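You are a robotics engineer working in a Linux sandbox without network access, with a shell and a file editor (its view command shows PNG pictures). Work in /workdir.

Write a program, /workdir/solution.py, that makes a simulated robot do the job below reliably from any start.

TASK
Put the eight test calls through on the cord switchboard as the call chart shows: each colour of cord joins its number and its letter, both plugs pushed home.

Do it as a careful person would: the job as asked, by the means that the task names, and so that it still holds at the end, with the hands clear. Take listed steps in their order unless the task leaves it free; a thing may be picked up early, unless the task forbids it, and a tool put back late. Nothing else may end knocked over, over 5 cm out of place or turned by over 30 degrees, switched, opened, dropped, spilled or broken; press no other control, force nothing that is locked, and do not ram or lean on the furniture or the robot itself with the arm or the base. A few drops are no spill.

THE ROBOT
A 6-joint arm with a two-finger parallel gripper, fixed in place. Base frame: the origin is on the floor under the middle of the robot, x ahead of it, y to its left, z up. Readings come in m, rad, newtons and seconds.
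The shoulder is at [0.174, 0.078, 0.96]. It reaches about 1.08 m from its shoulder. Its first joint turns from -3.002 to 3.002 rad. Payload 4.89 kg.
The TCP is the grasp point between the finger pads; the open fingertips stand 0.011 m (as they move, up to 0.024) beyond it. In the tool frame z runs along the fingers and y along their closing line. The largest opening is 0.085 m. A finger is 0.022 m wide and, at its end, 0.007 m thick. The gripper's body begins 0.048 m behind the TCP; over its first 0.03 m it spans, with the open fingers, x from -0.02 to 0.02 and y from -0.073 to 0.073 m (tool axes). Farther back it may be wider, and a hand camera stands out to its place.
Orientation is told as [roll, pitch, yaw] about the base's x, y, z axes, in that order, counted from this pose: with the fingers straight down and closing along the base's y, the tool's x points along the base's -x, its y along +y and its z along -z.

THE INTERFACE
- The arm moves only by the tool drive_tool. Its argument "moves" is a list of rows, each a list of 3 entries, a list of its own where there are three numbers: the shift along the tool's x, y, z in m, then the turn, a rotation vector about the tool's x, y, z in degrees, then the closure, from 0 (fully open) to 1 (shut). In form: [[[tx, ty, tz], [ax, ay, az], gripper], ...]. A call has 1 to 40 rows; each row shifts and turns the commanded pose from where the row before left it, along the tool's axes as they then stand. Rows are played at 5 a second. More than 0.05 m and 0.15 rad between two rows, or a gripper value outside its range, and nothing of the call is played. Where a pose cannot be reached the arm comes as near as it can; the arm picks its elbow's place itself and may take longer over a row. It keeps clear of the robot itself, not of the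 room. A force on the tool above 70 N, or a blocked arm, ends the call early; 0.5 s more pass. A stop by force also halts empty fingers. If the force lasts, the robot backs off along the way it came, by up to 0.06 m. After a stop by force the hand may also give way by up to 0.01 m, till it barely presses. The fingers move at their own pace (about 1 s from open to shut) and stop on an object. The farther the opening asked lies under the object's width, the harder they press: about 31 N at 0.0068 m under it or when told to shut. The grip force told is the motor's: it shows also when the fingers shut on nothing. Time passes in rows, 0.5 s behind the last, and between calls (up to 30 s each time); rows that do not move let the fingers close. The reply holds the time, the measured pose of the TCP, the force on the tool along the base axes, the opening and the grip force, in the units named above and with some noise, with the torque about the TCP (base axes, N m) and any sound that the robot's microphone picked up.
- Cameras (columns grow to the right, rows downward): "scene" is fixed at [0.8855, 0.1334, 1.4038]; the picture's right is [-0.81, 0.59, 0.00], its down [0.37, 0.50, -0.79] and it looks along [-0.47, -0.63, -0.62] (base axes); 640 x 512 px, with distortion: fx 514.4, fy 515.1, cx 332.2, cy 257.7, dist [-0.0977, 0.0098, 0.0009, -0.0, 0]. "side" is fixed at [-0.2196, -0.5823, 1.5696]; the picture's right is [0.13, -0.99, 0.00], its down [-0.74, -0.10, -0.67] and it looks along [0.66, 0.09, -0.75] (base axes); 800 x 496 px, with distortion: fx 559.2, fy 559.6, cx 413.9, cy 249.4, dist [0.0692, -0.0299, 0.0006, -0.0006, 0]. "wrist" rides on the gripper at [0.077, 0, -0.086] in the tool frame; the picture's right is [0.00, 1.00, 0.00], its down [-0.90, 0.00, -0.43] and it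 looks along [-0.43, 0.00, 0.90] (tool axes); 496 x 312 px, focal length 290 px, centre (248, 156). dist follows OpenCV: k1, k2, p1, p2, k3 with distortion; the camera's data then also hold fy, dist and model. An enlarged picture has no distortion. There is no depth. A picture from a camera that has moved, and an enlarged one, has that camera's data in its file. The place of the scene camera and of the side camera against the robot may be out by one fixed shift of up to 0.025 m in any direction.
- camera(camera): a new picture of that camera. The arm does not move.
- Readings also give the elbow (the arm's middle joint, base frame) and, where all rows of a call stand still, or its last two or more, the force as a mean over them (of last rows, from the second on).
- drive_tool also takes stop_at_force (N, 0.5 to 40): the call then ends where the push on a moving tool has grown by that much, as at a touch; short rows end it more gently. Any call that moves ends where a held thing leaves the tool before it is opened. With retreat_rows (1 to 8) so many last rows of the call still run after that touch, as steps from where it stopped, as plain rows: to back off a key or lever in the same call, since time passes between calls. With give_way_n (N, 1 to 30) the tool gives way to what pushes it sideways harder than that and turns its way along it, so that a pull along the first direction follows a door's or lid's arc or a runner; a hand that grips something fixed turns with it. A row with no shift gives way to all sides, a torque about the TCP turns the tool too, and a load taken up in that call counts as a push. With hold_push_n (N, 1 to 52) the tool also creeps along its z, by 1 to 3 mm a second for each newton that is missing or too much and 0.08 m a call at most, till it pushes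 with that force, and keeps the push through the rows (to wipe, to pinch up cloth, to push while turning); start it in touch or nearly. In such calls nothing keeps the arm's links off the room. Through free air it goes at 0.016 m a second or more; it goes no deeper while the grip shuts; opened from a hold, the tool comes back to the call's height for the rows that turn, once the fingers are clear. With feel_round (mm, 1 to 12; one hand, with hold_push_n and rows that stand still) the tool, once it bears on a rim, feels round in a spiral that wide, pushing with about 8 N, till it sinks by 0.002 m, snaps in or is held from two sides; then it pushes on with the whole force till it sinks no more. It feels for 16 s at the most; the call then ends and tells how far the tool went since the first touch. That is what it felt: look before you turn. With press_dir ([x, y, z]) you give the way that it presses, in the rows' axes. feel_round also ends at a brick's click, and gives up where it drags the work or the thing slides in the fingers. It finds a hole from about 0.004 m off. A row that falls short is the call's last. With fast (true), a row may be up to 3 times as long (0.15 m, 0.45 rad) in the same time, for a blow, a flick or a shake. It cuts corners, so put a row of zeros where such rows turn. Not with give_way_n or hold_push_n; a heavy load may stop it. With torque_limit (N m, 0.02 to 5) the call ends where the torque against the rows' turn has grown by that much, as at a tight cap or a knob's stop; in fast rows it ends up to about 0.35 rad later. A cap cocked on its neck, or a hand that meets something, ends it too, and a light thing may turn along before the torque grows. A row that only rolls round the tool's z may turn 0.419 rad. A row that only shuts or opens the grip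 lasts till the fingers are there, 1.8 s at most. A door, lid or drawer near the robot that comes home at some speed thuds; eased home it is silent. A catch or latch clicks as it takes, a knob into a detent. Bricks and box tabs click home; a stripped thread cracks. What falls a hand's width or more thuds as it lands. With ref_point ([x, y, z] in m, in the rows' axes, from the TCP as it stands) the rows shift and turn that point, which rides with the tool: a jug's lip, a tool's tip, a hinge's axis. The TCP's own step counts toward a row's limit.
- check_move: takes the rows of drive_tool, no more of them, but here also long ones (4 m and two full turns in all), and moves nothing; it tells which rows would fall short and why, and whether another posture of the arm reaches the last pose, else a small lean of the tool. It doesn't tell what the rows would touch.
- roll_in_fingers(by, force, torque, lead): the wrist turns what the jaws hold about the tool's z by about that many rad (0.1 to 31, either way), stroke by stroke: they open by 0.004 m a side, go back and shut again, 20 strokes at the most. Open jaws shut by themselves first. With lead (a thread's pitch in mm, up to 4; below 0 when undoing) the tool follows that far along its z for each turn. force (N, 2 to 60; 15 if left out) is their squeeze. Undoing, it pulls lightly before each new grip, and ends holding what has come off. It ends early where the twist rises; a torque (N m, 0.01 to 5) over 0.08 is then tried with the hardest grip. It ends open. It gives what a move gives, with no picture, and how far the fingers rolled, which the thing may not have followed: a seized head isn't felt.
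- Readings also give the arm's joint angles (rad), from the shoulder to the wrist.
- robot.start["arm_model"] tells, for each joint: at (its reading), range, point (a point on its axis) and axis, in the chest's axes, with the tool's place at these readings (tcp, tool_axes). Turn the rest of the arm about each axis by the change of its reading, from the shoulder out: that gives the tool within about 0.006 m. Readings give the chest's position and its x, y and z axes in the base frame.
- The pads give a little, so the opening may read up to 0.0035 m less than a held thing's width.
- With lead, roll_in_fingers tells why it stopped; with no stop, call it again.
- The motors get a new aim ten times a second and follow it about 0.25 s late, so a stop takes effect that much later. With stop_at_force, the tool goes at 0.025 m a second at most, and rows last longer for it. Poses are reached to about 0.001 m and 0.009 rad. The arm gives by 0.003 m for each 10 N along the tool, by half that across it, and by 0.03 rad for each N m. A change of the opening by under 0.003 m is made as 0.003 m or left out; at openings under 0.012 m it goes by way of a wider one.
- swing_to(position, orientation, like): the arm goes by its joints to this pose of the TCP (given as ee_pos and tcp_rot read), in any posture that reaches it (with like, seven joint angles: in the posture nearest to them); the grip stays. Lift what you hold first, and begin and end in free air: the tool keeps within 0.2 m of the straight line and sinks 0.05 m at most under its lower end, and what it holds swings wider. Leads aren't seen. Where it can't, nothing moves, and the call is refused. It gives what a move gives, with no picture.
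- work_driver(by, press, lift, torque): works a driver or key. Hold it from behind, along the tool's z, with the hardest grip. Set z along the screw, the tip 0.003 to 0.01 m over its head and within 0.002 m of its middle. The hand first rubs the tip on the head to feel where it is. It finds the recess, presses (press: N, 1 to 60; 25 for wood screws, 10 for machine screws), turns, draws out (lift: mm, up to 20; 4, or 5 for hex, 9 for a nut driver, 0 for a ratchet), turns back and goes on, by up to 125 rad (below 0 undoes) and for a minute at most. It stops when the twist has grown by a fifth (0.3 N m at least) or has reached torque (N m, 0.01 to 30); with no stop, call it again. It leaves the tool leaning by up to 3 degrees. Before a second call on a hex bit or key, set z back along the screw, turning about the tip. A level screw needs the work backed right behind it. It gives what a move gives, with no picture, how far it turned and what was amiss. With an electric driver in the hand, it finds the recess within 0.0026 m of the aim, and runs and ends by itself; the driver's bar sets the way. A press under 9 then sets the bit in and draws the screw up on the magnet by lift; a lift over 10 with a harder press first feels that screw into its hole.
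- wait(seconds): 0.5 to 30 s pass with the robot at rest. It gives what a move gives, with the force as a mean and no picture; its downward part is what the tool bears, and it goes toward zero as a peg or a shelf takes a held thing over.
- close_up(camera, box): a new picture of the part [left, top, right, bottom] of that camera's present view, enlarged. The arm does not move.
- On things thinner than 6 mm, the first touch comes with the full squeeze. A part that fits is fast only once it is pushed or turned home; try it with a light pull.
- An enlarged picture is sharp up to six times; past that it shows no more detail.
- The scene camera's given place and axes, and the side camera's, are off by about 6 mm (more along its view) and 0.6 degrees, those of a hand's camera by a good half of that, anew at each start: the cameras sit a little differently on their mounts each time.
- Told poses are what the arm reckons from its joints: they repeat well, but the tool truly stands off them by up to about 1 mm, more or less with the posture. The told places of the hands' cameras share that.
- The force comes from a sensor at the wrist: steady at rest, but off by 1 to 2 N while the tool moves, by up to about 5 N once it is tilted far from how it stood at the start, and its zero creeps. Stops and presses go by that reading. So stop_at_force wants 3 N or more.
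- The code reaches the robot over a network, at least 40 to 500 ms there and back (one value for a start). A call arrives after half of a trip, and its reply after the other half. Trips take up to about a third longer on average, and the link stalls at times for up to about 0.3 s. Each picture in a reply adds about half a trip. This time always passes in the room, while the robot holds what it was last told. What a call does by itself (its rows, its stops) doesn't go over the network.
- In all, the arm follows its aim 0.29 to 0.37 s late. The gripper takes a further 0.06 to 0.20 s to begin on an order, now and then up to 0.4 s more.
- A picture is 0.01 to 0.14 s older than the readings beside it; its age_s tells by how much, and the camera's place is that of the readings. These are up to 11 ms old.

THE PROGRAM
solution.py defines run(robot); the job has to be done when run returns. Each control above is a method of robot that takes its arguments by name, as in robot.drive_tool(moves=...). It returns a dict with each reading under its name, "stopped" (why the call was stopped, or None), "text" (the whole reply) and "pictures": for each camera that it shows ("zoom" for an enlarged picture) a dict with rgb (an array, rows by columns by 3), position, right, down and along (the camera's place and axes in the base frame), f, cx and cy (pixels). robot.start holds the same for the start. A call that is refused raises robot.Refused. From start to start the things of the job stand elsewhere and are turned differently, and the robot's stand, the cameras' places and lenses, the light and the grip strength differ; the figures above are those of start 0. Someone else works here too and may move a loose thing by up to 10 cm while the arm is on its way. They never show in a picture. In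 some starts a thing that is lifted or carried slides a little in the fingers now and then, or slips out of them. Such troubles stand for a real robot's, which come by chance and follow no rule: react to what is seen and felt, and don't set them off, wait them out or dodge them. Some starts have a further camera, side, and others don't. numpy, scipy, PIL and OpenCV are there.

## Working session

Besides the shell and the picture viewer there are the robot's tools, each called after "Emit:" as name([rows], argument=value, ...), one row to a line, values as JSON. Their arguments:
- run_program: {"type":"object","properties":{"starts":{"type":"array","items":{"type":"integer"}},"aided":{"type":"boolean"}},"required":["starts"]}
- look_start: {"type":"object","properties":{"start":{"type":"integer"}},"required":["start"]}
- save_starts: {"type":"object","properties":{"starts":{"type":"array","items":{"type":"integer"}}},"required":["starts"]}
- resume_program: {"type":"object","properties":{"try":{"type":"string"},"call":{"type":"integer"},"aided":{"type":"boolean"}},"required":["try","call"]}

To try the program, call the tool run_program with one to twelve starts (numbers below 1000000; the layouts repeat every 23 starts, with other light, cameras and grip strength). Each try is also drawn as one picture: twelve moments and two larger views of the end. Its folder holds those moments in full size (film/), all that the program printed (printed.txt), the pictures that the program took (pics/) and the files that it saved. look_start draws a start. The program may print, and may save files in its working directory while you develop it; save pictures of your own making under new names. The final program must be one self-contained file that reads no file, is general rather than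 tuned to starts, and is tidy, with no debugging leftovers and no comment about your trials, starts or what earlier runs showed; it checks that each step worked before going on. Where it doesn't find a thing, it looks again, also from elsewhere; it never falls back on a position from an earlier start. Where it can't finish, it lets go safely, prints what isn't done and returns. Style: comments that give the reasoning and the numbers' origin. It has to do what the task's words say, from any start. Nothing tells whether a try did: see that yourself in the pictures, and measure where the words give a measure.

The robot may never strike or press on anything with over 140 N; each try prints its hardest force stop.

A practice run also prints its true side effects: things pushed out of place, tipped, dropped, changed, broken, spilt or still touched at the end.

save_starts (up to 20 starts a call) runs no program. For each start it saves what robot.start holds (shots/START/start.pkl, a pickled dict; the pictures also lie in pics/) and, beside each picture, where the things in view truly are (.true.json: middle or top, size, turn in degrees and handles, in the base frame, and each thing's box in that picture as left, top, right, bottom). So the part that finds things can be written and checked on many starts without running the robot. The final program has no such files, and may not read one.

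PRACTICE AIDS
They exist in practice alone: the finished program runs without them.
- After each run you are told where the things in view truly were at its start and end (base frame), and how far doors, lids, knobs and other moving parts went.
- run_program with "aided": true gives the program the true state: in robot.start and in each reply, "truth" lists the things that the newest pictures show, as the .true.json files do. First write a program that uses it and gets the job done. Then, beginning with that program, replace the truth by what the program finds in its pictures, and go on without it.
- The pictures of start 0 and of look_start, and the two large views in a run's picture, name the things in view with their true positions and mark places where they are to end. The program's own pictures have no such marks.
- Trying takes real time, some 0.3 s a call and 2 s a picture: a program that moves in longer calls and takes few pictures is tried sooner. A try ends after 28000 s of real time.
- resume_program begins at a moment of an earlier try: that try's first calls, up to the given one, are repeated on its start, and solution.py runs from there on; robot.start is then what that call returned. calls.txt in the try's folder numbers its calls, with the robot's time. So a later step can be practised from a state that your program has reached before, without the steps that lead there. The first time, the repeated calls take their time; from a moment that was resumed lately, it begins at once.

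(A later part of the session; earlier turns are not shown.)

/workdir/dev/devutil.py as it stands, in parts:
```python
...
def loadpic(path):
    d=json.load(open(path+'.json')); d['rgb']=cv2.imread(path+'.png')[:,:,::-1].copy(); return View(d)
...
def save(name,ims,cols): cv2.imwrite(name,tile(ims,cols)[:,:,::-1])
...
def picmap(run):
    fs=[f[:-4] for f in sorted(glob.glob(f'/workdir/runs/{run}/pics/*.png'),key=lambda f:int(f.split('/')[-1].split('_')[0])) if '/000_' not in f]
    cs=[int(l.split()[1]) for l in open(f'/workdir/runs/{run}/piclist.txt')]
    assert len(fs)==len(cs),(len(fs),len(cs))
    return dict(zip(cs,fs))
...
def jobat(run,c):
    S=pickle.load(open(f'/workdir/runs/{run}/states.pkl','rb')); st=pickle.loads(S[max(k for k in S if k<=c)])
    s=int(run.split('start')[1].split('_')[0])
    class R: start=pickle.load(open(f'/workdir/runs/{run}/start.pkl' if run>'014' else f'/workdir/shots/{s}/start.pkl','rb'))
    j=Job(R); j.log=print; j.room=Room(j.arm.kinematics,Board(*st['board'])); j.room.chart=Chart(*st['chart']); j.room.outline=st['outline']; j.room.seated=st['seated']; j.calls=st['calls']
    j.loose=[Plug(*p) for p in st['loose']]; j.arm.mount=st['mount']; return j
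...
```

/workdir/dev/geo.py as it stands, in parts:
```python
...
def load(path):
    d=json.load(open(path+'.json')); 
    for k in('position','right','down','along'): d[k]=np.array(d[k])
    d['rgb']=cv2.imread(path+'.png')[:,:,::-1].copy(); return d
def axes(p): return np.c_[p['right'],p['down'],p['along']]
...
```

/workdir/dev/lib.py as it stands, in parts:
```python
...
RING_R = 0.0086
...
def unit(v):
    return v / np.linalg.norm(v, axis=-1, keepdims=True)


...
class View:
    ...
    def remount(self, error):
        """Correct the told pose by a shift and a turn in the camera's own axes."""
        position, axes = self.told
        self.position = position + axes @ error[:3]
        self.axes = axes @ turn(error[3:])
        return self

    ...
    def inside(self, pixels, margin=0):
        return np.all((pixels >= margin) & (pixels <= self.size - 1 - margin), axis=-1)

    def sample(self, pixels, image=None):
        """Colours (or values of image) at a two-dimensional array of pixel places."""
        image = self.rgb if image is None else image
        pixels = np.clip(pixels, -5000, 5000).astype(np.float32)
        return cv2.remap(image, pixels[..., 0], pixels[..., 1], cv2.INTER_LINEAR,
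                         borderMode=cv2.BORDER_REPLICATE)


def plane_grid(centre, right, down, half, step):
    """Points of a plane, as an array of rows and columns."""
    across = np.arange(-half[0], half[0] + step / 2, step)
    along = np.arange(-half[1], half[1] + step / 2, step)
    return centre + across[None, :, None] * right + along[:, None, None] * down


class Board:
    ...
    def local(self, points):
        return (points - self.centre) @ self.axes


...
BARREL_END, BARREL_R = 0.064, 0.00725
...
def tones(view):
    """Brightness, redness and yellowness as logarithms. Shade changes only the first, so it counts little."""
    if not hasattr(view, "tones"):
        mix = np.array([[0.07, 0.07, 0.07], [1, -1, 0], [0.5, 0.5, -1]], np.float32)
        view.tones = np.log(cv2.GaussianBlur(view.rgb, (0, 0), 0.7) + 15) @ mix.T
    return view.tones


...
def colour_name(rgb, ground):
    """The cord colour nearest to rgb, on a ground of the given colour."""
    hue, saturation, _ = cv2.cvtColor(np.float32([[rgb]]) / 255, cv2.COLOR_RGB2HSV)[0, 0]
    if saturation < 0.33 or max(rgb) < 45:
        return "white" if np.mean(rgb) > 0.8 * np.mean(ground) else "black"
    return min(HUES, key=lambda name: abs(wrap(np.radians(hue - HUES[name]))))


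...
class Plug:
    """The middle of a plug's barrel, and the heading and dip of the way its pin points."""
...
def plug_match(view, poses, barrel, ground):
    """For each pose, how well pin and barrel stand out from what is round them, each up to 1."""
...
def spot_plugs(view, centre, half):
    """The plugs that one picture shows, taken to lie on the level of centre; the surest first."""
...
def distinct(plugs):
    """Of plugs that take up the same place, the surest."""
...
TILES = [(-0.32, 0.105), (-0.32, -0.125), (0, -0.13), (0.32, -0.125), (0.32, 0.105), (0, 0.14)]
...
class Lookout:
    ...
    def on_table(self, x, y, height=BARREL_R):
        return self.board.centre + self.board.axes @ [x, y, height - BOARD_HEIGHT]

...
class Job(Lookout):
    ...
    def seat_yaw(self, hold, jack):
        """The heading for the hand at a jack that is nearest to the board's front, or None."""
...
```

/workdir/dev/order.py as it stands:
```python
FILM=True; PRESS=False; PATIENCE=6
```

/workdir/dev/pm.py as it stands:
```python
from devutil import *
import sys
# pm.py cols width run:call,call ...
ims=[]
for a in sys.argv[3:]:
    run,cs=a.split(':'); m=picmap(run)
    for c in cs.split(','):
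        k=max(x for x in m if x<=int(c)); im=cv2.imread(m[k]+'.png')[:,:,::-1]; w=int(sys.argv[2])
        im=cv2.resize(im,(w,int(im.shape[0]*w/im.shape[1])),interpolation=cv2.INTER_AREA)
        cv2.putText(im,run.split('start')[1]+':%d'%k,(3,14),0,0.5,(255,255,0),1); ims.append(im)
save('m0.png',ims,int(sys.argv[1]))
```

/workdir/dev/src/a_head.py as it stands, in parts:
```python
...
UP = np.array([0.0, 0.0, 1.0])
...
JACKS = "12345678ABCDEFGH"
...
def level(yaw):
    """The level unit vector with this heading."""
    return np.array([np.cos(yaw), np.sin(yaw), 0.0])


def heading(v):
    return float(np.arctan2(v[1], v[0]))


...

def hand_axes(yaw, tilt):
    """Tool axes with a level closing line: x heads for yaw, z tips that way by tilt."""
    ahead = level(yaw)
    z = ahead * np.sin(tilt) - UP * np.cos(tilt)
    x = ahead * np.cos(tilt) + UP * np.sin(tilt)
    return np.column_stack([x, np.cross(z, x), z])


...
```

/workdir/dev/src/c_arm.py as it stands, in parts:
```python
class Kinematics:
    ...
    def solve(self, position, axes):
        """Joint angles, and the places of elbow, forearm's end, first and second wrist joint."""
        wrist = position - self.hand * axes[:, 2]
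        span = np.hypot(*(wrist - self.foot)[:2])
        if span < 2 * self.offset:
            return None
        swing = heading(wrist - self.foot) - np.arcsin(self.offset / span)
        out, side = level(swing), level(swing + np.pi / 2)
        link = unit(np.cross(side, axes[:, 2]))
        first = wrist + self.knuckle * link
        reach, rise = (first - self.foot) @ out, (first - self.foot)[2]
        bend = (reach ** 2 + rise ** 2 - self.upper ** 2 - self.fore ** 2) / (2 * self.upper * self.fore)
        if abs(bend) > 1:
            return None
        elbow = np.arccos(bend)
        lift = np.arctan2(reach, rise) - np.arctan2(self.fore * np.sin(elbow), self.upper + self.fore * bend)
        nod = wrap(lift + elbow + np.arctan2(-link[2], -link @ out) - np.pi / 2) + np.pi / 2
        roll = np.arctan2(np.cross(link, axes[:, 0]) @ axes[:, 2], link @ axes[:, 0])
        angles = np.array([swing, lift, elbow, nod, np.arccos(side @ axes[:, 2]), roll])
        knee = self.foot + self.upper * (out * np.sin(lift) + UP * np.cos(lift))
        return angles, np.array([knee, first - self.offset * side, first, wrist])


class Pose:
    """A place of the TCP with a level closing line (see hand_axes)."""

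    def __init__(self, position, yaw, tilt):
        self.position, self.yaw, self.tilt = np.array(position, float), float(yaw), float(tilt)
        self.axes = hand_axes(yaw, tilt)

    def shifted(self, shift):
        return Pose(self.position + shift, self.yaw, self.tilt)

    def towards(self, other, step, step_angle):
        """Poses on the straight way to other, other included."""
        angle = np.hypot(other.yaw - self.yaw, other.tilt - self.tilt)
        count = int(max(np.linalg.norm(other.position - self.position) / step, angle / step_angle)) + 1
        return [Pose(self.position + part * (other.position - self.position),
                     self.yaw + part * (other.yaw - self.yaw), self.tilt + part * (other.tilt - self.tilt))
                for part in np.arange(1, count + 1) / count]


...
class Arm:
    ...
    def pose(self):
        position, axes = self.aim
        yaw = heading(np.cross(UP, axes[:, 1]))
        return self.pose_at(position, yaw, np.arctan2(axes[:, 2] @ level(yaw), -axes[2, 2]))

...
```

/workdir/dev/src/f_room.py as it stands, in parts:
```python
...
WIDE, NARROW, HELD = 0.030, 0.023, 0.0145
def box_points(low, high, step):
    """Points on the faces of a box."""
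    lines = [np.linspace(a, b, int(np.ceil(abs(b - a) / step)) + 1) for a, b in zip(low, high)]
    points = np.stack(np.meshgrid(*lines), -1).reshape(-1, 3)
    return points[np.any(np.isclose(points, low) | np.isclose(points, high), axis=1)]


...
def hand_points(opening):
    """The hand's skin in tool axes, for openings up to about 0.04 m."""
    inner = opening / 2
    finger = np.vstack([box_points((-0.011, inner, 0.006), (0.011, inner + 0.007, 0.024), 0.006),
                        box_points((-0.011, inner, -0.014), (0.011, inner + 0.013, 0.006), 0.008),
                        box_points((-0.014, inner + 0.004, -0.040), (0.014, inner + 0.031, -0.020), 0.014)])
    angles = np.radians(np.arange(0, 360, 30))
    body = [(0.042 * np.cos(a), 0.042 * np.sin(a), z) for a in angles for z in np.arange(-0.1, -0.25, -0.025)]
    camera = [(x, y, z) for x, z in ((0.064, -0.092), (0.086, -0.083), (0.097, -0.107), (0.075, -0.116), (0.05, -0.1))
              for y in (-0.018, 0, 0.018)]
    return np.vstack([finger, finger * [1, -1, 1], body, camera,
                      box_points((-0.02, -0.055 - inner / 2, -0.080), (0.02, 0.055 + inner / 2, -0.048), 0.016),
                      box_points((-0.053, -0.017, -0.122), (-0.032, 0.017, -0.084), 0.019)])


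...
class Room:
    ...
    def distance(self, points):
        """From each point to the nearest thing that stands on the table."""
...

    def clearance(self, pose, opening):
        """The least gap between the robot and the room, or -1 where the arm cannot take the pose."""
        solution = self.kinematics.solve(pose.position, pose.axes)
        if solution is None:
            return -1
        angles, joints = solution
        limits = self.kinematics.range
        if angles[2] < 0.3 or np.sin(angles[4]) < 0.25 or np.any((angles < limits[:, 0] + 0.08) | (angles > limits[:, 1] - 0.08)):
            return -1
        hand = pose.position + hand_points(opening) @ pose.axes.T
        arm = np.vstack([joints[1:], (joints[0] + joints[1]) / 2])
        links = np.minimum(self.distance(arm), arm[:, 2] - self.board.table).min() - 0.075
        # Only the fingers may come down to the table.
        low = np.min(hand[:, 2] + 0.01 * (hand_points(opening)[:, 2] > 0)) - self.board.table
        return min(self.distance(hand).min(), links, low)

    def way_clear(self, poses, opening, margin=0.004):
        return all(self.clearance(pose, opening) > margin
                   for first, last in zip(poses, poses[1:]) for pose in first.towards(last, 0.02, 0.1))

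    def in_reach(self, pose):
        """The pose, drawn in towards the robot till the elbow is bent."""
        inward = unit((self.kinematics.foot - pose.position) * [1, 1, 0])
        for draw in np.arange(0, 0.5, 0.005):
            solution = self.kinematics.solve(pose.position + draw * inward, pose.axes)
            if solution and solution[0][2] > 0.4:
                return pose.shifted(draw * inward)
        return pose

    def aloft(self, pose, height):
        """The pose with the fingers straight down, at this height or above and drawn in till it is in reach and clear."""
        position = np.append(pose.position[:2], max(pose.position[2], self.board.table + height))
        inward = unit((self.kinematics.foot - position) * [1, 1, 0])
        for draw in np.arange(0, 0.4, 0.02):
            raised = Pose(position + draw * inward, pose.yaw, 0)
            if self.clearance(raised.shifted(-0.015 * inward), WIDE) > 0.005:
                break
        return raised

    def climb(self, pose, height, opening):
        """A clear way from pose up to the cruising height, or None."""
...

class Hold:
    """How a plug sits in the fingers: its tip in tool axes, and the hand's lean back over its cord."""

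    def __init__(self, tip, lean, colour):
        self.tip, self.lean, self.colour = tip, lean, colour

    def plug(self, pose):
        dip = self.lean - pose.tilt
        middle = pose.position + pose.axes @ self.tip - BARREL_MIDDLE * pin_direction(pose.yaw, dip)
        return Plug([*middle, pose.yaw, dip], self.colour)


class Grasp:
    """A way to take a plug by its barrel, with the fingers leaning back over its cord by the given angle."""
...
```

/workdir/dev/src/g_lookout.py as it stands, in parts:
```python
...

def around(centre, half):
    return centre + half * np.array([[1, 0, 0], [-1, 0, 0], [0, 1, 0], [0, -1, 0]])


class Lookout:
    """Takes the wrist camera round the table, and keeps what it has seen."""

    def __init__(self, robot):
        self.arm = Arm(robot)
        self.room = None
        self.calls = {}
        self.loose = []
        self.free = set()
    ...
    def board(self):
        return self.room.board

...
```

```bash
cd /workdir/dev; cp -r src old/src014; python3 - <<'E'
import re
p='src/c_arm.py'; s=open(p).read()
old=s[s.index('        return angles, np.array([knee'):s.index('class Pose:')]
new='''        return angles, np.array([knee, first - self.offset * side, first, wrist])

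    def joints(self, pose):
        """The places of the joints at a pose, or None where the arm cannot take it with something to spare."""
        solution = self.solve(pose.position, pose.axes)
        if solution is None:
            return None
        angles, joints = solution
        swing, _, elbow, _, wrist, _ = angles
        knee, end = (joints[:2] - self.foot) @ level(swing)
        height = joints[1, 2] - self.foot[2]
        # The robot's own camera mast stands to its right rear. It stops the swing at -1.97 rad, and earlier
        # where the forearm's end, the elbow or a high wrist passes it (curves fitted to what check_move allows).
        mast = -1.95 + max(0, 0.13 - 11 * (end - 0.25) ** 2, 0.10 - 8 * (knee - 0.165) ** 2, 8.5 * (height - 0.47) * (end < 0.47))
        pedestal = height > -0.085 and np.hypot(pose.position[0] - 0.06, pose.position[1]) > 0.3
        in_range = np.all((angles > self.range[:, 0] + 0.08) & (angles < self.range[:, 1] - 0.08))
        return joints if swing > mast and pedestal and in_range and 0.3 < elbow < 2.7 and 0.25 < wrist < 2.5 else None


'''
s=s.replace(old,new); open(p,'w').write(s)

p='src/f_room.py'; s=open(p).read()
old=s[s.index('    finger = np.vstack(['):s.index('    angles = np.radians(np.arange(0, 360, 30))')]
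new='''    knuckle = 0.059 + 0.55 * inner
    finger = np.vstack([box_points((-0.011, inner, -0.014), (0.011, inner + 0.007, 0.0235), 0.0076),
                        box_points((-0.0065, inner + 0.014, -0.014), (0.0065, inner + 0.014, 0.019), 0.007),
                        box_points((-0.014, inner + 0.012, -0.019), (0.014, inner + 0.033, -0.019), 0.014),
                        *[np.linspace((x, inner + 0.033, -0.019), (x, knuckle, -0.066), 6) for x in (-0.014, 0, 0.014)]])
'''
s=s.replace(old,new)
s=s.replace("box_points((-0.02, -0.055 - inner / 2, -0.080), (0.02, 0.055 + inner / 2, -0.048), 0.016),",
 "box_points((-0.02, -0.045, -0.080), (0.02, 0.045, -0.048), 0.016),\n                      box_points((-0.014, -knuckle, -0.080), (0.014, knuckle, -0.080), 0.016),")
old=s[s.index('    def clearance(self'):s.index('class Hold:')]
new='''    def clearance(self, pose, opening):
        """The least gap between the robot and the room, or -1 where the arm cannot take the pose."""
        joints = self.kinematics.joints(pose)
        if joints is None:
            return -1
        hand = pose.position + hand_points(opening) @ pose.axes.T
        arm = np.vstack([joints[1:], (joints[0] + joints[1]) / 2])
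        links = np.minimum(self.distance(arm), arm[:, 2] - self.board.table).min() - 0.075
        # Only the fingers may come down to the table.
        low = np.min(hand[:, 2] + 0.01 * (hand_points(opening)[:, 2] > 0)) - self.board.table
        return min(self.distance(hand).min(), links, low)

    def way_clear(self, poses, opening, margin=0.004):
        return all(self.clearance(pose, opening) > margin
                   for first, last in zip(poses, poses[1:]) for pose in first.towards(last, 0.02, 0.1))

    def nudged(self, pose, good):
        """The nearest good pose on the same level, towards the robot, away from its mast or in between."""
        inward = heading(self.kinematics.foot - pose.position)
        for shift in np.arange(0, 0.4, 0.01):
            for side in (0, 0.8, 1.6, 2.4) if shift else (0,):
                other = pose.shifted(shift * level(inward - side))
                if good(other):
                    return other
        return pose

    def in_reach(self, pose):
        return self.nudged(pose, lambda other: self.kinematics.joints(other) is not None)

    def aloft(self, pose, height):
        """A clear pose over this one, with the fingers straight down, at this height or above."""
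        raised = Pose(np.append(pose.position[:2], max(pose.position[2], self.board.table + height)), pose.yaw, 0)
        return self.nudged(raised, lambda other: all(self.clearance(other.shifted(shift), WIDE) > 0.005 for shift in around(0, 0.012)))

    def climb(self, pose, height, opening):
        """A clear way from pose up to the given height, or None."""
        top = self.aloft(pose, height)
        for back, rise in ((0, 0.08), (0.08, 0), (0, 0.04), (0.04, 0), (0, 0)):
            if pose.position[2] + rise <= top.position[2] or not back + rise:
                way = [pose, pose.shifted(rise * UP - back * pose.axes[:, 2]), top]
                if self.way_clear(way, opening, 0.002):
                    return way
        return None


'''
s=s.replace(old,new); open(p,'w').write(s)
p='src/g_lookout.py'; s=open(p).read()
fn=s[s.index('def around('):s.index('class Lookout:')]
s=s.replace(fn,''); open(p,'w').write(s)
p='src/a_head.py'; s=open(p).read()
s=s.replace('def hand_axes(',fn+'def hand_axes('); open(p,'w').write(s)
E
./build.sh order.py dbg.py; cat > t31.py <<'E'
from devutil import *
import re,time
# feasible leans at each jack, full board and empty board
for s in (26,27,28,29,30,31,33,34,35,36,39,48):
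    j=jobat(f'014_start{s}',40); out=[]
    for full in (0,1):
        row=''
        for jack in JACKS:
            j.room.seated={k:'x' for k in JACKS if k!=jack} if full else {}
            ok=[]
            for lean in (8,14,20,28,35,45,50,55,60,65):
                g=Grasp(Plug([0,0,j.board.table+BARREL_R,0,0]),np.radians(lean),j.board.table)
                if j.seat_yaw(g.hold,jack) is not None: ok.append(lean)
            row+=' %s%s'%(jack,'%d-%d'%(ok[0],ok[-1]) if ok else 'NONE')
        print(s,full,row)
E
time python3 t31.py
```

```text
26 0  135-65 235-65 335-65 435-65 535-65 614-65 714-65 814-65 A14-65 B14-65 C14-65 D14-65 E14-65 F14-65 G14-65 H14-65
26 1  135-65 245-65 345-65 445-65 545-65 645-65 745-65 814-65 A35-65 B35-65 C35-65 D35-65 E35-65 F28-65 G28-65 H14-65
27 0  135-65 228-65 335-65 435-65 535-65 614-65 714-65 814-65 A20-65 B14-65 C14-65 D14-65 E14-65 F14-65 G14-65 H14-65
27 1  135-65 245-65 345-65 445-65 545-65 645-65 745-65 814-65 A35-65 B35-65 C35-65 D35-65 E35-65 F28-65 G28-65 H14-65
28 0  135-65 235-65 335-65 435-65 535-65 614-65 714-65 814-65 A14-65 B14-65 C14-65 D14-65 E14-65 F14-65 G14-65 H14-65
28 1  135-65 245-65 345-65 445-65 545-65 645-65 745-65 814-65 A35-65 B35-65 C35-65 D35-65 E35-65 F28-65 G28-65 H14-65
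29 0  128-65 228-65 335-65 435-65 528-65 614-65 714-65 814-65 A14-65 B14-65 C14-65 D14-65 E14-65 F14-65 G14-65 H14-65
29 1  128-65 245-65 345-65 445-65 545-65 645-65 745-65 814-65 A35-65 B35-65 C35-65 D28-65 E28-65 F28-65 G28-65 H14-65
30 0  135-65 235-65 335-65 435-65 535-65 614-65 714-65 814-65 A20-65 B14-65 C14-65 D14-65 E14-65 F14-65 G14-65 H14-65
30 1  135-65 245-65 345-65 445-65 545-65 645-65 745-65 814-65 A35-65 B35-65 C35-65 D35-65 E35-65 F35-65 G28-65 H14-65
31 0  135-65 228-65 328-65 428-65 528-65 614-65 714-65 814-65 A14-65 B14-65 C14-65 D14-65 E14-65 F14-65 G14-65 H14-65
31 1  135-65 245-65 345-65 445-65 545-65 645-65 745-65 814-65 A28-65 B28-65 C28-65 D28-65 E28-65 F28-65 G20-65 H14-65
33 0  135-65 235-65 335-65 435-65 535-65 614-65 714-65 814-65 A14-65 B14-65 C14-65 D14-65 E14-65 F14-65 G14-65 H14-65
33 1  135-65 245-65 345-65 445-65 545-65 645-65 745-65 814-65 A28-65 B35-65 C35-65 D35-65 E28-65 F28-65 G28-65 H14-65
34 0  128-65 228-65 335-65 435-65 535-65 614-65 714-65 814-65 A20-65 B20-65 C20-65 D14-65 E14-65 F14-65 G14-65 H14-65
34 1  135-65 245-65 345-65 445-65 545-65 645-65 745-65 814-65 A35-65 B35-65 C35-65 D35-65 E35-65 F35-65 G35-65 H14-65
35 0  135-65 228-65 335-65 435-65 535-65 614-65 714-65 814-65 A14-65 B14-65 C14-65 D14-65 E14-65 F14-65 G14-65 H14-65
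35 1  135-65 245-65 345-65 445-65 545-65 645-65 745-65 814-65 A35-65 B35-65 C35-65 D35-65 E28-65 F28-65 G28-65 H14-65
36 0  128-65 228-65 328-65 428-65 528-65 614-65 714-65 814-65 A14-65 B14-65 C14-65 D14-65 E14-65 F14-65 G14-65 H14-65
36 1  135-65 245-65 345-65 445-65 545-65 645-65 745-65 814-65 A28-65 B28-65 C20-65 D28-65 E28-65 F28-65 G35-65 H14-65
39 0  135-65 228-65 335-65 435-65 535-65 614-65 714-65 814-65 A28-65 B28-65 C20-65 D20-65 E20-65 F14-65 G14-65 H14-65
39 1  135-65 245-65 345-65 445-65 545-65 645-65 745-65 814-65 A35-65 B35-65 C35-65 D35-65 E35-65 F35-65 G35-65 H14-65
48 0  128-65 228-65 335-65 435-65 535-65 614-65 714-65 814-65 A28-65 B20-65 C20-65 D20-65 E14-65 F14-65 G14-65 H14-65
48 1  135-65 245-65 345-65 445-65 545-65 645-65 745-65 814-65 A35-65 B35-65 C35-65 D35-65 E35-65 F35-65 G35-65 H14-65
real	0m16.852s
user	0m16.897s
sys	0m0.088s
```

```bash
cd /workdir/runs; grep -B4 -A2 " push .* None" 014_*/log.txt | cut -c5-150 | sed 's/log.txt//' | head -52; grep -h "TAP\| enter" 014_*/log.txt | awk '{gsub(/[\[\],]/,""); o=($3=="TAP")?1:0; if ($(4+o)<9) printf "%s/%s ", $(4+o), $(7+o)}'
```

```text
start26/-[195 t351] TAP 3.5 1.9 [-0.72, 0.4, 1.8] False
start26/-[200 t357] TAP -3.5 1.9 [0.41, 0.3, 0.0] False
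start26/-[205 t363] TAP 7.0 2.2 [-0.36, 0.2, 1.0] False
start26/-[210 t369] TAP -7.0 8.2 [0.37, -0.62, 0.4] False
start26/:[211 t370] push 10.5 [0.05, 0.64, -1.4] None 0.0143
start26/-[218 t380] press [-1.12, 3.55, 15.61] [1.97, 2.4, -5.4] None 0.0073
start26/-   call 219 None  None [-11.0, 13.8, 12.3] 0.0077

start29/-[128 t249] pregrasp [0.11, 0.24, 0.0] 0.0 q 0.96
start29/-[131 t254] grip [0.06, 0.34, -0.02] 0.0149 30.3 [-0.5, -0.1, 0.5]
start29/-[136 t264] hand [0.24, -0.0, 0.17] q 0.93 ring [0.01, 0.21, 0.0]
start29/-[137 t267] enter 10.3 [0.47, -0.52, 1.8] True
start29/:[138 t270] push 38.3 [0.77, -0.11, 19.3] None 0.0149
start29/-[145 t281] press [-0.04, 1.26, -0.82] [1.03, 2.43, 3.1] snap 0.0096
start29/-   call 146 stopped in row 1: the held thing left the tool; the commanded pose is now the measured one  None [-0.2, 1.2, 0.2] 0.01

start33/-[173 t310] grip [0.02, 0.59, -0.06] 0.0147 42.6 [-0.1, -0.3, 0.2]
start33/-[178 t319] hand [-0.02, -0.0, -0.21] q 0.92 ring [0.12, 1.0, 0.0]
start33/-[179 t322] enter 10.0 [0.49, 0.51, 1.8] True
start33/-   call 180 None REACH None [0.0, 0.7, 5.2] 0.0147
start33/:[180 t323] push 17.8 [0.25, -0.95, 3.3] None 0.0147
start33/-   call 187 None REACH snap [-0.7, 0.0, 34.8] 0.0088
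start33/-[187 t334] press [-0.17, 1.21, -1.59] [-0.05, -0.42, 35.4] snap 0.0088

start35/-[248 t409] grip [-0.25, -0.19, 0.57] 0.0145 28.8 [0.2, 0.7, 0.5]
start35/-[253 t418] hand [0.09, 0.0, 0.76] q 0.78 ring [-0.06, -0.28, 0.0]
start35/-[254 t420] enter 1.1 [-0.42, -0.14, -0.4] False
start35/-[259 t425] TAP 3.5 10.8 [-0.49, 0.64, 0.4] True
start35/:[260 t427] push 36.5 [2.25, -2.13, 21.1] None 0.0145
start35/-[267 t436] press [0.08, 0.8, 2.26] [-0.05, 3.47, 6.8] None 0.0085
start35/-[278 t456] survey red0.79 red0.77 blu0.81 blu0.81 yel0.69 yel0.69 whi0.82 whi0.80 pur0.82 pur0.81 bla0.59 bla0.57 covered {'white'

start48/-[78 t130] hand [1.5, 0.0, -0.69] q 0.54 ring [0.08, -0.15, 0.0]
start48/-[79 t132] enter 0.8 [0.22, 0.59, -0.7] False
start48/-[84 t138] TAP 3.5 0.2 [-0.13, -0.15, 1.7] False
start48/-[89 t144] TAP -3.5 8.3 [0.26, 0.95, 6.1] True
start48/:[90 t146] push 39.6 [1.49, 6.4, 9.1] None 0.0145
start48/-[97 t157] press [0.04, 0.88, -0.77] [1.13, 2.17, 4.3] snap 0.0085
start48/-[110 t180] survey red0.63 red0.62 blu0.81 blu0.74 yel0.79 yel0.64 gre0.82 gre0.80 whi0.73 whi0.65 ora0.75 ora0.74 pur0.80 pur0.77 

start48/-[298 t543] hand [0.43, -0.0, -1.09] q 0.81 ring [-0.06, -0.23, 0.0]
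start48/-[299 t545] enter 0.2 [0.15, -0.13, 0.9] False
start48/-[304 t551] TAP 3.5 0.4 [-0.04, 0.42, 1.3] False
start48/-[309 t557] TAP -3.5 10.0 [-0.33, -0.25, 0.7] False
start48/:[310 t560] push 27.6 [-0.02, 3.76, -9.2] None 0.0145
start48/-[317 t570] press [-0.17, 0.17, -0.39] [-0.0, 1.42, 2.7] snap 0.0087
start48/-[324 t582]   raise 0.86 0.86 z 1.2 dip 1.3
1.3/0.5 1.9/1.8 1.9/0.0 2.2/1.0 8.2/0.4 -0.2/0.3 -0.5/1.4 -0.4/0.4 -0.3/0.4 -0.4/1.1 -0.7/1.4 -0.6/0.9 -0.8/2.4 -0.4/1.0 -0.4/1.7 0.0/0.6 0.1/1.1 0.3/1.0 0.7/0.4 1.0/1.0 0.5/-0.2 0.5/0.5 0.9/1.4 1.0/0.4 1.9/0.3 -0.6/1.2 -0.9/1.7 0.2/0.7 0.2/1.5 0.2/0.6 0.4/0.3 0.3/-0.2 0.2/1.2 -0.1/0.8 -0.2/1.6 0.0/1.2 0.1/0.8 -3.1/0.8 -2.9/2.5 -2.8/1.8 -2.3/1.3 -1.7/2.2 -1.1/0.1 -1.3/1.8 -1.2/1.2 -1.0/1.9 -1.0/2.5 1.1/-0.4 0.8/0.2 1.2/1.8 1.7/0.4 2.8/0.3 3.7/0.3 -0.7/1.1 -0.8/0.9 -0.5/0.7 -0.4/1.8 -0.2/1.4 0.8/-0.7 0.2/1.7 8.3/6.1 0.5/0.9 1.0/0.6 1.5/0.8 2.2/0.4 2.7/1.4 0.2/0.9 0.4/1.3 
```

```bash
cd /workdir/dev; cat > t32.py <<'E'
from devutil import *
ims=[]
for s,k in ((28,0),(29,2),(35,1),(26,0),(33,3),(48,1)):
    run=f'014_start{s}'; m=picmap(run); c=sorted(m)[-4:][k]
    ims.append(cv2.imread(m[c]+'.png')[:,:,::-1])
print(ims[0].shape); save('m0.png',ims,2)
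E
python3 t32.py
```

```text
(312, 496, 3)
```

View /workdir/dev/m0.png

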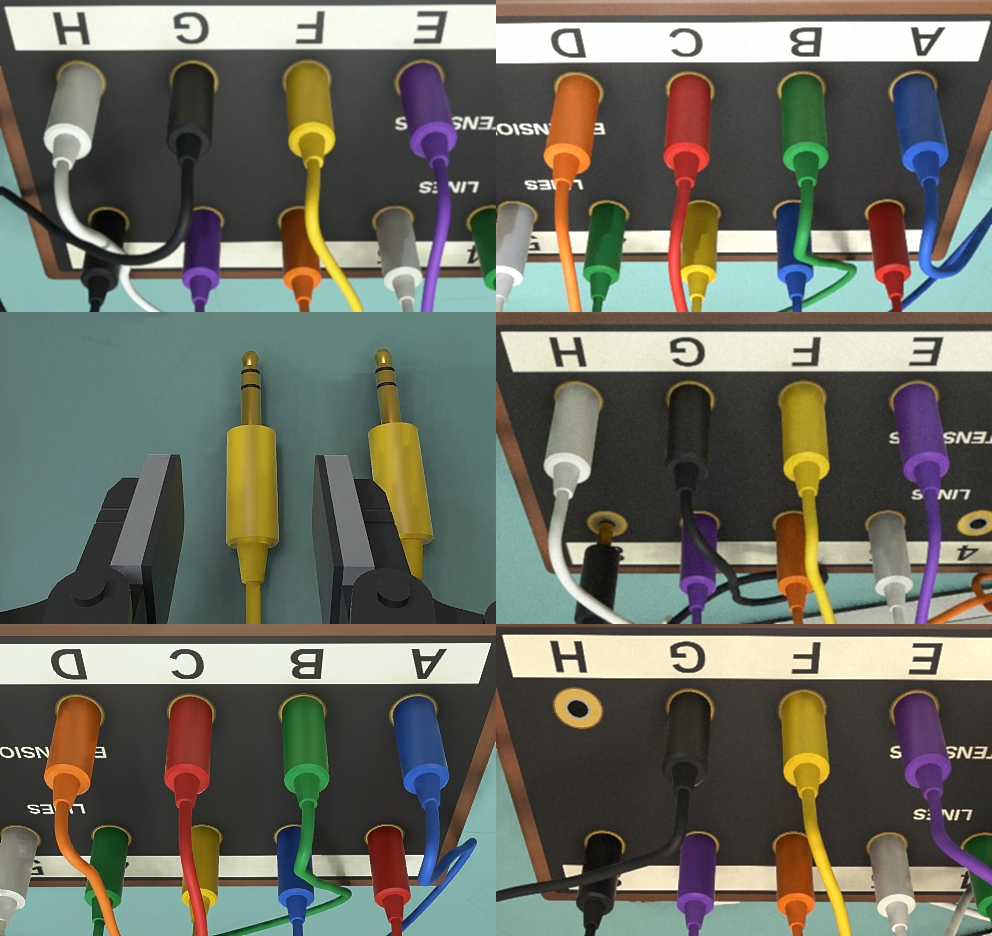

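```bash
cd /workdir/dev; cat > t33.py <<'E'
from devutil import *
def rim(view, jack):
    step = 0.00025
    sight = unit(view.position - jack)
    front = heading(sight)
    heights = np.arange(-0.005, 0.026, step)
    pixels = view.pixels(jack + BARREL_R * np.array([level(front + a) for a in np.linspace(-0.4, 0.4, 5)])[:, None] + heights[:, None] * UP)
    if not view.inside(pixels[:, heights < 0.012]).all():
        return None
    rgb = view.sample(pixels)
    barrel = np.median(rgb[:, (heights > 0.005) & (heights < 0.012)], axis=1, keepdims=True)
    neither = np.minimum(np.linalg.norm(rgb - barrel, axis=-1), np.linalg.norm(rgb - rgb[:, :1], axis=-1))[:, heights < 0.006]
    width = np.median(np.sum(neither > 0.5 * neither.max(1, keepdims=True), axis=1)) * step
    return width - (RING_R - BARREL_R) * np.tan(np.arcsin(sight[2])), np.median(neither.max(1)), colour_name(np.median(barrel,axis=(0,1)), 1.5*rgb[:,0].mean(0)+15)
for s in (26,28,29,30,31,33,34,39,48):
    run=f'014_start{s}'; m=picmap(run); j=jobat(run,9999); out={}
    if 'end' not in open(f'../runs/{run}/log.txt').read()[-20:]: continue
    for c in sorted(m)[-4:]:
        v=loadpic(m[c]).remount(j.arm.mount)
        for k in JACKS:
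            r=rim(v,j.board.jack(k))
            if r: out.setdefault(k,[]).append('%.1f/%d%s'%(r[0]*1000,r[1],'' if r[2]==j.room.seated.get(k) else r[2][:3]))
    print(s,' '.join('%s%s:%s'%(k,'' if k in j.room.seated else '-',','.join(out.get(k,[])[:2])) for k in JACKS))
E
python3 t33.py
```

```text
26 1:0.2/121,0.2/142 2:0.4/133,0.4/135 3:1.2/62,0.4/73 4-:2.7/100yel,3.2/92yel 5:4.4/52,4.0/58 6:0.4/82,0.4/93 7:0.2/120,4.2/46bla 8:2.2/119yel,2.2/130yel A:0.1/118,-0.0/122 B-:4.8/204bla,5.6/215bla C:1.0/77,0.4/89 D:2.3/62,4.0/71 E:0.3/95,-0.0/105 F:4.3/71,4.4/73 G:0.0/123,-0.1/124 H:2.6/86,3.0/84
28 1:0.4/127,0.4/120 2:0.4/118,0.4/116 3:0.4/80,0.4/67 4:0.5/112,0.4/102 5:3.7/44,5.7/42 6:0.4/104,0.4/95 7:0.4/106,0.4/104 8:0.4/101,0.4/92 A:0.2/118,0.0/113 B:-0.2/96,-0.0/93 C:0.1/90,0.2/85 D:2.4/57,2.8/52 E:0.2/96,0.3/80 F:3.3/58,3.7/56 G:-0.2/109,-0.0/108 H:3.2/77,3.3/81
29 1:0.2/154,0.2/127 2:0.2/142,0.2/141 3:0.2/104,0.2/96 4:0.2/152,0.4/134 5:3.4/50,4.2/44 6:0.4/105,0.2/115 7:0.4/145,0.2/134 8-:2.9/117yel,4.2/186bla A:0.1/141,-0.0/122 B:0.0/126,-0.1/119 C:0.3/98,-0.1/98 D:2.3/76,2.5/67 E:0.1/105,0.2/96 F:2.8/79,2.9/61 G-:4.8/235bla,5.6/201bla H:3.6/79,4.0/69
30 1:2.4/5bla,1.9/5bla 2:2.4/4bla,2.9/5bla 3:2.9/14red,5.4/19red 4:4.4/6bla,3.9/5bla 5:1.4/17,-0.1/16 6:-0.6/106,-0.3/104 7:1.9/26bla,1.7/27bla 8:-0.1/133,0.2/117 A:2.7/5bla,5.0/6bla B-:0.9/6bla,1.4/5bla C:2.1/7bla,1.9/10bla D:4.5/151bla,3.5/151bla E-:-1.0/128bla,-1.3/122bla F:-1.1/115bla,-1.1/115bla G:-1.1/132,-1.1/123 H:0.7/59,2.7/57
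33 1:-0.3/178,-0.3/139 2:-0.1/156,-0.4/152 3:-0.1/100,1.4/71 4:-0.0/148,-0.0/162 5:3.4/67,3.4/66 6:-0.1/114,-0.1/123 7:-0.1/149,-0.3/155 8:-0.3/148,-0.1/120 A:-0.2/148,-0.2/128 B:-0.5/132,-0.5/117 C:-0.3/109,-0.0/89 D:2.0/68,2.5/66 E:-0.2/112,-0.5/113 F:3.5/74,3.7/63 G:-0.5/154,-0.5/156 H:2.3/117,1.5/109
34 1:0.5/58,2.0/60 2:0.2/65,0.2/75 3:3.7/53,4.4/56 4:0.5/68,0.3/61 5:3.7/67,3.4/69 6:1.9/50,2.2/51 7:0.4/65,0.4/66 8:0.2/83,0.2/85 A:0.2/110,0.2/114 B:0.1/109,0.1/122 C:0.3/97,0.3/106 D:4.2/60,4.2/71 E:0.2/117,0.2/111 F:5.1/81,3.8/69 G:-0.2/150,-0.2/151 H-:5.7/234bla,5.7/233bla
39 1:0.2/70,0.2/76 2:0.1/65,0.1/72 3:3.1/45,3.1/58 4:0.2/93,0.2/74 5:3.2/86,3.2/79 6:2.1/78,2.6/65 7:0.4/81,0.4/70 8:0.2/129,0.2/115 A:0.3/112,0.3/126 B:0.2/99,0.2/116 C:0.7/88,0.5/86 D:2.0/69,3.8/73 E:0.3/116,0.3/111 F:2.0/87,1.7/73 G:-0.0/170,-0.0/147 H:1.0/126,1.8/110
48 1:-0.0/115,-0.0/126 2:0.2/120,-0.0/153 3:0.2/71,-0.0/85 4:0.0/123,0.0/121 5:2.7/59,3.5/55 6:-0.0/88,-0.0/96 7:-0.0/124,0.2/133 8:-0.3/159,-0.0/146 A:0.0/118,0.0/126 B:-0.1/99,-0.3/113 C:-0.3/90,-0.1/90 D:2.5/62,3.0/67 E:-0.2/102,0.0/111 F:3.4/68,3.7/74 G:-0.3/126,-0.3/142 H-:5.3/190bla,5.0/206bla
```

```bash
cd /workdir/dev; cat > t34.py <<'E'
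from devutil import *
ims=[]; D=[]
for s in (26,28,29,33,34,39,48):
    run=f'014_start{s}'; m=picmap(run); j=jobat(run,9999); got={}
    for c in sorted(m)[-4:]:
        v=loadpic(m[c]).remount(j.arm.mount)
        for k in JACKS:
            jack=j.board.jack(k); front=heading(v.position-jack); heights=np.arange(0.016,-0.006,-0.00025)
            px=v.pixels(jack + BARREL_R * np.array([level(front + a) for a in np.linspace(-1, 1, 58)])[None] + heights[:, None,None] * UP)
            if v.inside(px).all(): got.setdefault(k,v.sample(px))
    ims+=[got.get(k,np.zeros((88,58,3))) for k in JACKS]
save('m0.png',ims,16)
E
python3 t34.py
```

```text
(no output)
```

View /workdir/dev/m0.png

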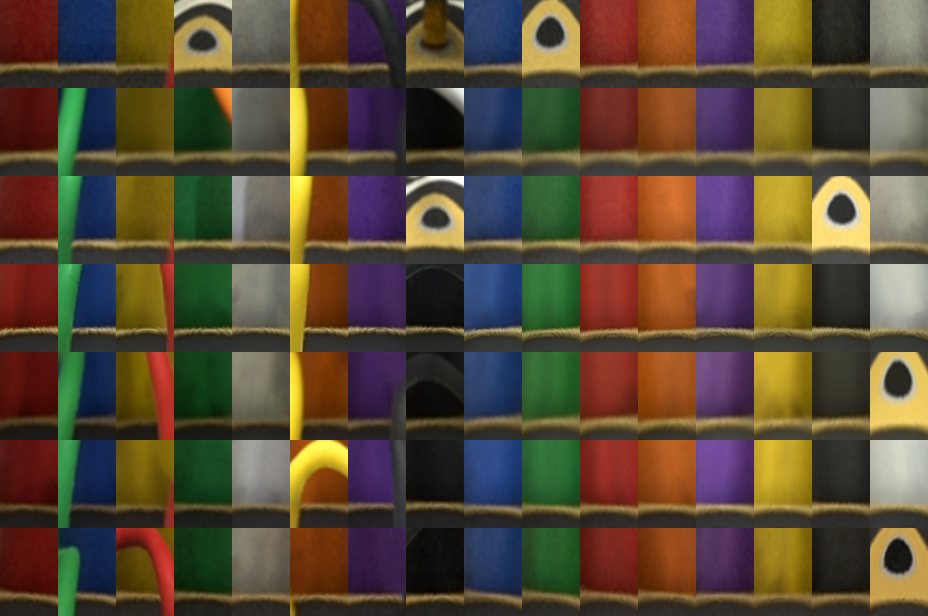

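```bash
cd /workdir/dev; cat > t33.py <<'E'
from devutil import *
def foot(view, jack, up=0.0012):
    step = 0.00025
    sight = unit(view.position - jack)
    heights = np.arange(-0.004, 0.014, step)
    spokes = np.array([level(heading(sight) + angle) for angle in np.linspace(-0.6, 0.6, 7)])
    pixels = view.pixels(jack + BARREL_R * spokes[:, None] + heights[:, None] * UP)
    if not view.inside(pixels).all():
        return None
    rgb, tone = view.sample(pixels), view.sample(pixels, tones(view))
    rim = np.argmax(np.diff(np.median(rgb[:, :20, 0], axis=0))) + int(((RING_R - BARREL_R) * np.tan(np.arcsin(sight[2])) + up) / step)
    barrel = np.median(tone[:, heights > 0.007], axis=(0, 1))
    return np.median(np.linalg.norm(tone[:, rim:rim + 3].mean(1) - barrel, axis=-1)), colour_name(np.median(rgb[:,heights>0.007],axis=(0,1)), 1.5*np.median(rgb[:,0],axis=0)+15)
P={};N={};E=[]
for s in (26,28,29,31,33,34,39,48):
    run=f'014_start{s}'; m=picmap(run); j=jobat(run,9999); out={}
    if 'end' not in open(f'../runs/{run}/log.txt').read()[-20:]: continue
    for c in sorted(m)[-4:]:
        v=loadpic(m[c]).remount(j.arm.mount)
        for k in JACKS:
            r=foot(v,j.board.jack(k))
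            if r and k in j.room.seated and (s,k)!=(26,'8'):
                col=j.room.seated[k]; P.setdefault(col,[]).append(r[0]); N.setdefault(col,[]).append(foot(v,j.board.jack(k),-0.0008)[0])
                if r[1]!=col: print(s,k,col,r)
            elif r: E.append('%s%s %.2f %s'%(s,k,*r))
for c in P: print(c,np.percentile(P[c],[50,90,100]).round(2),np.percentile(N[c],[0,10,50]).round(2))
print(E)
E
python3 t33.py
```

```text
39 6 orange (np.float32(0.46198305), 'yellow')
39 6 orange (np.float32(0.47994623), 'yellow')
48 3 yellow (np.float32(0.79998356), 'orange')
48 3 yellow (np.float32(0.9403393), 'orange')
white [0.07 0.13 0.16] [0.24 0.26 0.32]
orange [0.12 0.25 0.48] [0.44 0.48 0.74]
purple [0.1  0.4  0.61] [0.63 0.67 0.79]
yellow [0.1  0.33 0.94] [0.47 0.49 0.72]
black [0.22 0.47 0.53] [0.36 0.41 0.46]
red [0.18 0.45 0.53] [0.44 0.62 0.84]
blue [0.23 0.53 0.63] [0.93 0.96 1.16]
green [0.31 0.57 0.67] [0.64 0.7  0.92]
['268 0.20 orange', '268 0.31 yellow', '264 0.25 yellow', '26B 0.44 yellow', '264 0.26 yellow', '26B 0.61 black', '298 0.32 yellow', '29G 0.39 yellow', '298 0.23 yellow', '29G 0.59 black', '34H 0.62 black', '34H 0.63 black', '48H 0.64 black', '48H 0.64 black']
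```

```bash
cd /workdir/dev; python3 - <<'E'
s=open('t33.py').read()
a=s.index('    rim = np.argmax'); b=s.index('P={}')
s=s[:a]+'''    edge = np.argmax(np.diff(np.median(rgb[:, :20, 0], axis=0))) + 1
    rim = int((RING_R - BARREL_R) * np.tan(np.arcsin(sight[2])) / step)
    unlike = np.median(np.linalg.norm(tone - np.median(tone[:, heights > 0.007], axis=(0, 1)), axis=-1), axis=0)
    u=int(up/step)
    return unlike[edge + rim + u:edge + rim + u+3].mean() / unlike[edge + 1:edge + rim].max(), colour_name(np.median(rgb[:,heights>0.007],axis=(0,1)), 1.5*np.median(rgb[:,0],axis=0)+15)
'''+s[b:]
s=s.replace('up=0.0012','up=0.0015')
open('t33.py','w').write(s)
E
python3 t33.py
```

```text
39 6 orange (np.float32(0.6309687), 'yellow')
39 6 orange (np.float32(0.6176401), 'yellow')
48 3 yellow (np.float32(1.1159359), 'orange')
48 3 yellow (np.float32(1.2548561), 'orange')
white [0.18 0.24 0.31] [0.65 0.72 0.89]
orange [0.12 0.19 0.63] [0.43 0.56 0.88]
purple [0.09 0.22 0.86] [0.71 0.79 0.89]
yellow [0.12 0.18 1.25] [0.46 0.56 0.85]
black [0.26 0.47 0.58] [0.95 0.96 0.98]
red [0.12 0.26 0.32] [0.53 0.72 0.93]
blue [0.1  0.21 0.32] [0.78 0.8  0.93]
green [0.14 0.26 0.46] [0.65 0.78 0.97]
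['268 0.73 orange', '268 0.70 yellow', '264 0.62 yellow', '26B 1.22 yellow', '264 1.29 yellow', '26B 1.08 black', '298 1.02 yellow', '29G 1.13 yellow', '298 0.84 yellow', '29G 1.11 black', '34H 1.07 black', '34H 1.02 black', '48H 1.04 black', '48H 1.03 black']
```

```bash
cd /workdir/dev; cat t26.py; grep "survey" ../runs/014_start29/log.txt | tail -3 | cut -c1-100; grep -h survey ../runs/014_*/log.txt | grep -o "bla0\.[0-9]*" | sort | uniq -c | awk '{printf "%s:%s ", substr($2,4), $1}'; echo;  grep -h survey ../runs/014_*/log.txt | grep -o "whi0\.[0-9]*" | sort | uniq -c | awk '{printf "%s:%s ", substr($2,4), $1}'
```

```text
from devutil import *
run='014_start29'; m=picmap(run); j=jobat(run,37); ims=[]
for c in sorted(m):
    if 19<c<=37 and 'zoom' in m[c]:
        v=loadpic(m[c]).remount(j.arm.mount); cen=v.on_level(v.size/2,j.board.table+BARREL_R)[0]
        P=spot_plugs(v,cen,0.27); im=np.uint8(v.rgb).copy()
        print(c,[(p.colour,round(p.score,2),round(p.quality,2),j.board.local(p.middle)[:2].round(2).tolist()) for p in P])
        ims.append(cv2.resize(im,None,fx=1.3,fy=1.3))
save('m0.png',ims,3)
[538 t1111] survey  covered set()
[552 t1135] survey  covered set()
[566 t1161] survey  covered set()
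0.33:1 0.34:5 0.35:1 0.36:3 0.37:1 0.38:4 0.39:2 0.40:4 0.42:1 0.43:5 0.44:3 0.49:1 0.50:3 0.52:1 0.54:1 0.55:2 0.56:1 0.57:4 0.58:5 0.59:4 0.60:2 0.61:1 0.62:3 0.63:4 0.64:3 
0.44:2 0.45:1 0.46:1 0.48:4 0.49:2 0.51:1 0.52:4 0.53:2 0.54:2 0.55:1 0.56:1 0.57:3 0.59:2 0.60:3 0.61:1 0.62:3 0.63:4 0.64:1 0.65:5 0.66:3 0.67:4 0.69:3 0.70:7 0.71:5 0.72:6 0.73:8 0.74:16 0.75:5 0.76:1 0.78:2 0.80:4 0.81:2 0.82:2 0.83:2 
```

```bash
cd /workdir/dev; cat > t35.py <<'E'
from devutil import *
import re
# first-survey tiles with the black plugs of every run
ims=[]; keep=[]
for s in (26,27,28,29,30,31,33,34,35,36,39,48):
    run=f'014_start{s}'; m=picmap(run); L=open(f'../runs/{run}/log.txt').read()
    c1=int(re.search(r'\[(\d+) t\d+\] survey',L).group(1)); j=jobat(run,c1)
    cs=[c for c in sorted(m) if 20<c<=c1 and 'zoom' in m[c]]
    best=None
    for c,t in zip(cs,TILES):
        v=loadpic(m[c]).remount(j.arm.mount); keep.append((s,c,t,m[c]))
        for p in spot_plugs(v,j.on_table(*t),0.27):
            if p.colour=='black' and j.board.local(p.middle)[0]<-0.17 and j.room.distance(p.middle)>0.01 and (best is None or p.score>best[0].score): best=(p,v)
    if best:
        p,v=best; g=plane_grid(p.middle,p.axis,np.cross(p.axis,UP),(0.06,0.035),0.0004); im=v.sample(v.pixels(g)).astype(np.uint8).copy()
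        mt=plug_match(v,p.pose[None],*p.tones)[0]
        cv2.putText(im,'%d %.2f pin %.2f bar %.2f'%(s,p.score,*mt),(3,14),0,0.5,(255,0,0),1); ims.append(im)
pickle.dump(keep,open('tiles.pkl','wb')); save('m0.png',ims,4)
E
python3 t35.py
```

```text
(no output)
```

View /workdir/dev/m0.png

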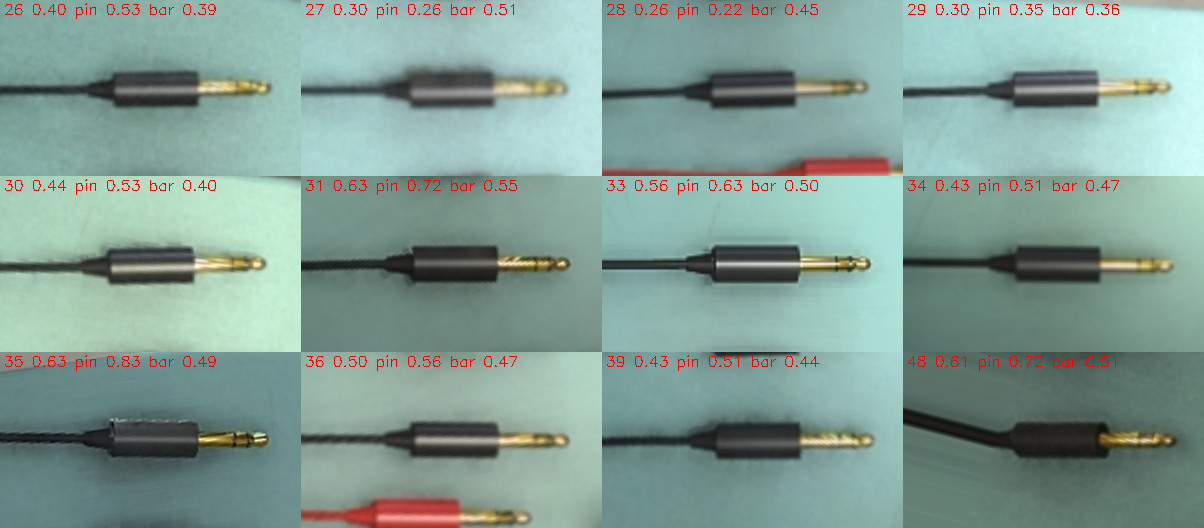

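```bash
cd /workdir/dev; cat > t36.py <<'E'
from devutil import *
import lib,sys
K=pickle.load(open('tiles.pkl','rb'))
for s in sorted({k[0] for k in K}):
    j=jobat(f'014_start{s}',max(k[1] for k in K if k[0]==s)); P=[]
    for _,c,t,path in [k for k in K if k[0]==s]:
        v=loadpic(path).remount(j.arm.mount)
        for p in spot_plugs(v,j.on_table(*t),0.27):
            ray = p.middle + np.outer(np.arange(0, 0.3, 0.01), unit(v.position - p.middle))
            if j.room.distance(ray).min()>0: P.append(p)
    P=distinct(P); out=[]; false=[]
    for col in j.calls:
        Q=[p for p in P if p.colour==col]
        out.append('%s %s'%(col[:3],'%.2f'%Q[1].score if len(Q)>1 else '-'))
        false+=['%s%.2f(%d,%d)'%(col[:3],p.score,*(j.board.local(p.middle)[:2]*100)) for p in Q[2:]]
    print(s,' '.join(out),'|',' '.join(false))
E
time python3 t36.py
```

```text
26  | 
27  | 
28  | 
29  | 
30  | 
31  | 
33  | 
34  | 
35  | 
36  | 
39  | 
48  | 
real	0m56.132s
user	0m55.737s
sys	0m1.830s
```

```bash
cd /workdir/dev; sed -i "s/for col in j.calls:/for col in [*HUES,'white','black']:/" t36.py; time python3 t36.py
```

```text
26 red 0.65 ora 0.61 yel 0.66 gre 0.58 blu 0.62 pur 0.64 whi 0.62 bla 0.37 | ora0.23(-41,2)
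27 red 0.47 ora 0.39 yel 0.57 gre 0.54 blu 0.52 pur 0.46 whi 0.45 bla 0.27 | yel0.38(-24,-15) whi0.34(-20,-15) whi0.25(-13,-14) whi0.23(-14,-18)
28 red 0.50 ora 0.58 yel 0.53 gre 0.52 blu 0.62 pur 0.57 whi 0.48 bla 0.25 | whi0.22(21,-17) whi0.20(21,-12)
29 red 0.52 ora 0.44 yel 0.53 gre 0.50 blu 0.59 pur 0.53 whi 0.49 bla 0.27 | yel0.28(-35,-18) whi0.33(-38,-16) whi0.33(-42,-15) whi0.31(-34,-13) whi0.23(-38,-14) whi0.21(-32,-17)
30 red 0.58 ora 0.60 yel 0.66 gre 0.66 blu 0.65 pur 0.70 whi 0.63 bla 0.44 | yel0.26(-21,-13) yel0.24(-20,-18)
31 red 0.80 ora 0.66 yel 0.75 gre 0.73 blu 0.83 pur 0.82 whi 0.75 bla 0.58 | ora0.29(19,1) yel0.25(-20,-19)
33 red 0.74 ora 0.74 yel 0.69 gre 0.70 blu 0.78 pur 0.76 whi 0.75 bla 0.49 | 
34 red 0.74 ora 0.68 yel 0.68 gre 0.77 blu 0.75 pur 0.76 whi 0.66 bla 0.38 | gre0.29(-22,-17) blu0.26(27,-17) blu0.24(30,-13) whi0.28(25,-3) whi0.25(22,-16)
35 red 0.77 ora 0.78 yel 0.75 gre 0.79 blu 0.81 pur 0.80 whi 0.81 bla 0.59 | gre0.26(-36,-8) whi0.25(-46,-3) whi0.23(-36,-13)
36 red 0.60 ora 0.72 yel 0.68 gre 0.62 blu 0.75 pur 0.73 whi 0.70 bla 0.50 | 
39 red 0.64 ora 0.64 yel 0.69 gre 0.68 blu 0.81 pur 0.74 whi 0.67 bla 0.38 | ora0.30(-25,-17) yel0.37(-22,-17) yel0.22(-14,-20) gre0.30(-15,-16) whi0.31(-25,-23)
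48 red 0.69 ora 0.72 yel 0.63 gre 0.79 blu 0.77 pur 0.76 whi 0.70 bla 0.57 | ora0.28(19,1) ora0.21(-40,-7) whi0.23(-46,-5)
real	0m53.763s
user	0m53.248s
sys	0m1.862s
```

```bash
cd /workdir/dev; python3 pm.py 3 400 014_start26:2 014_start27:2 014_start29:2 014_start34:2 014_start39:2 014_start48:2
```

```text
(no output)
```

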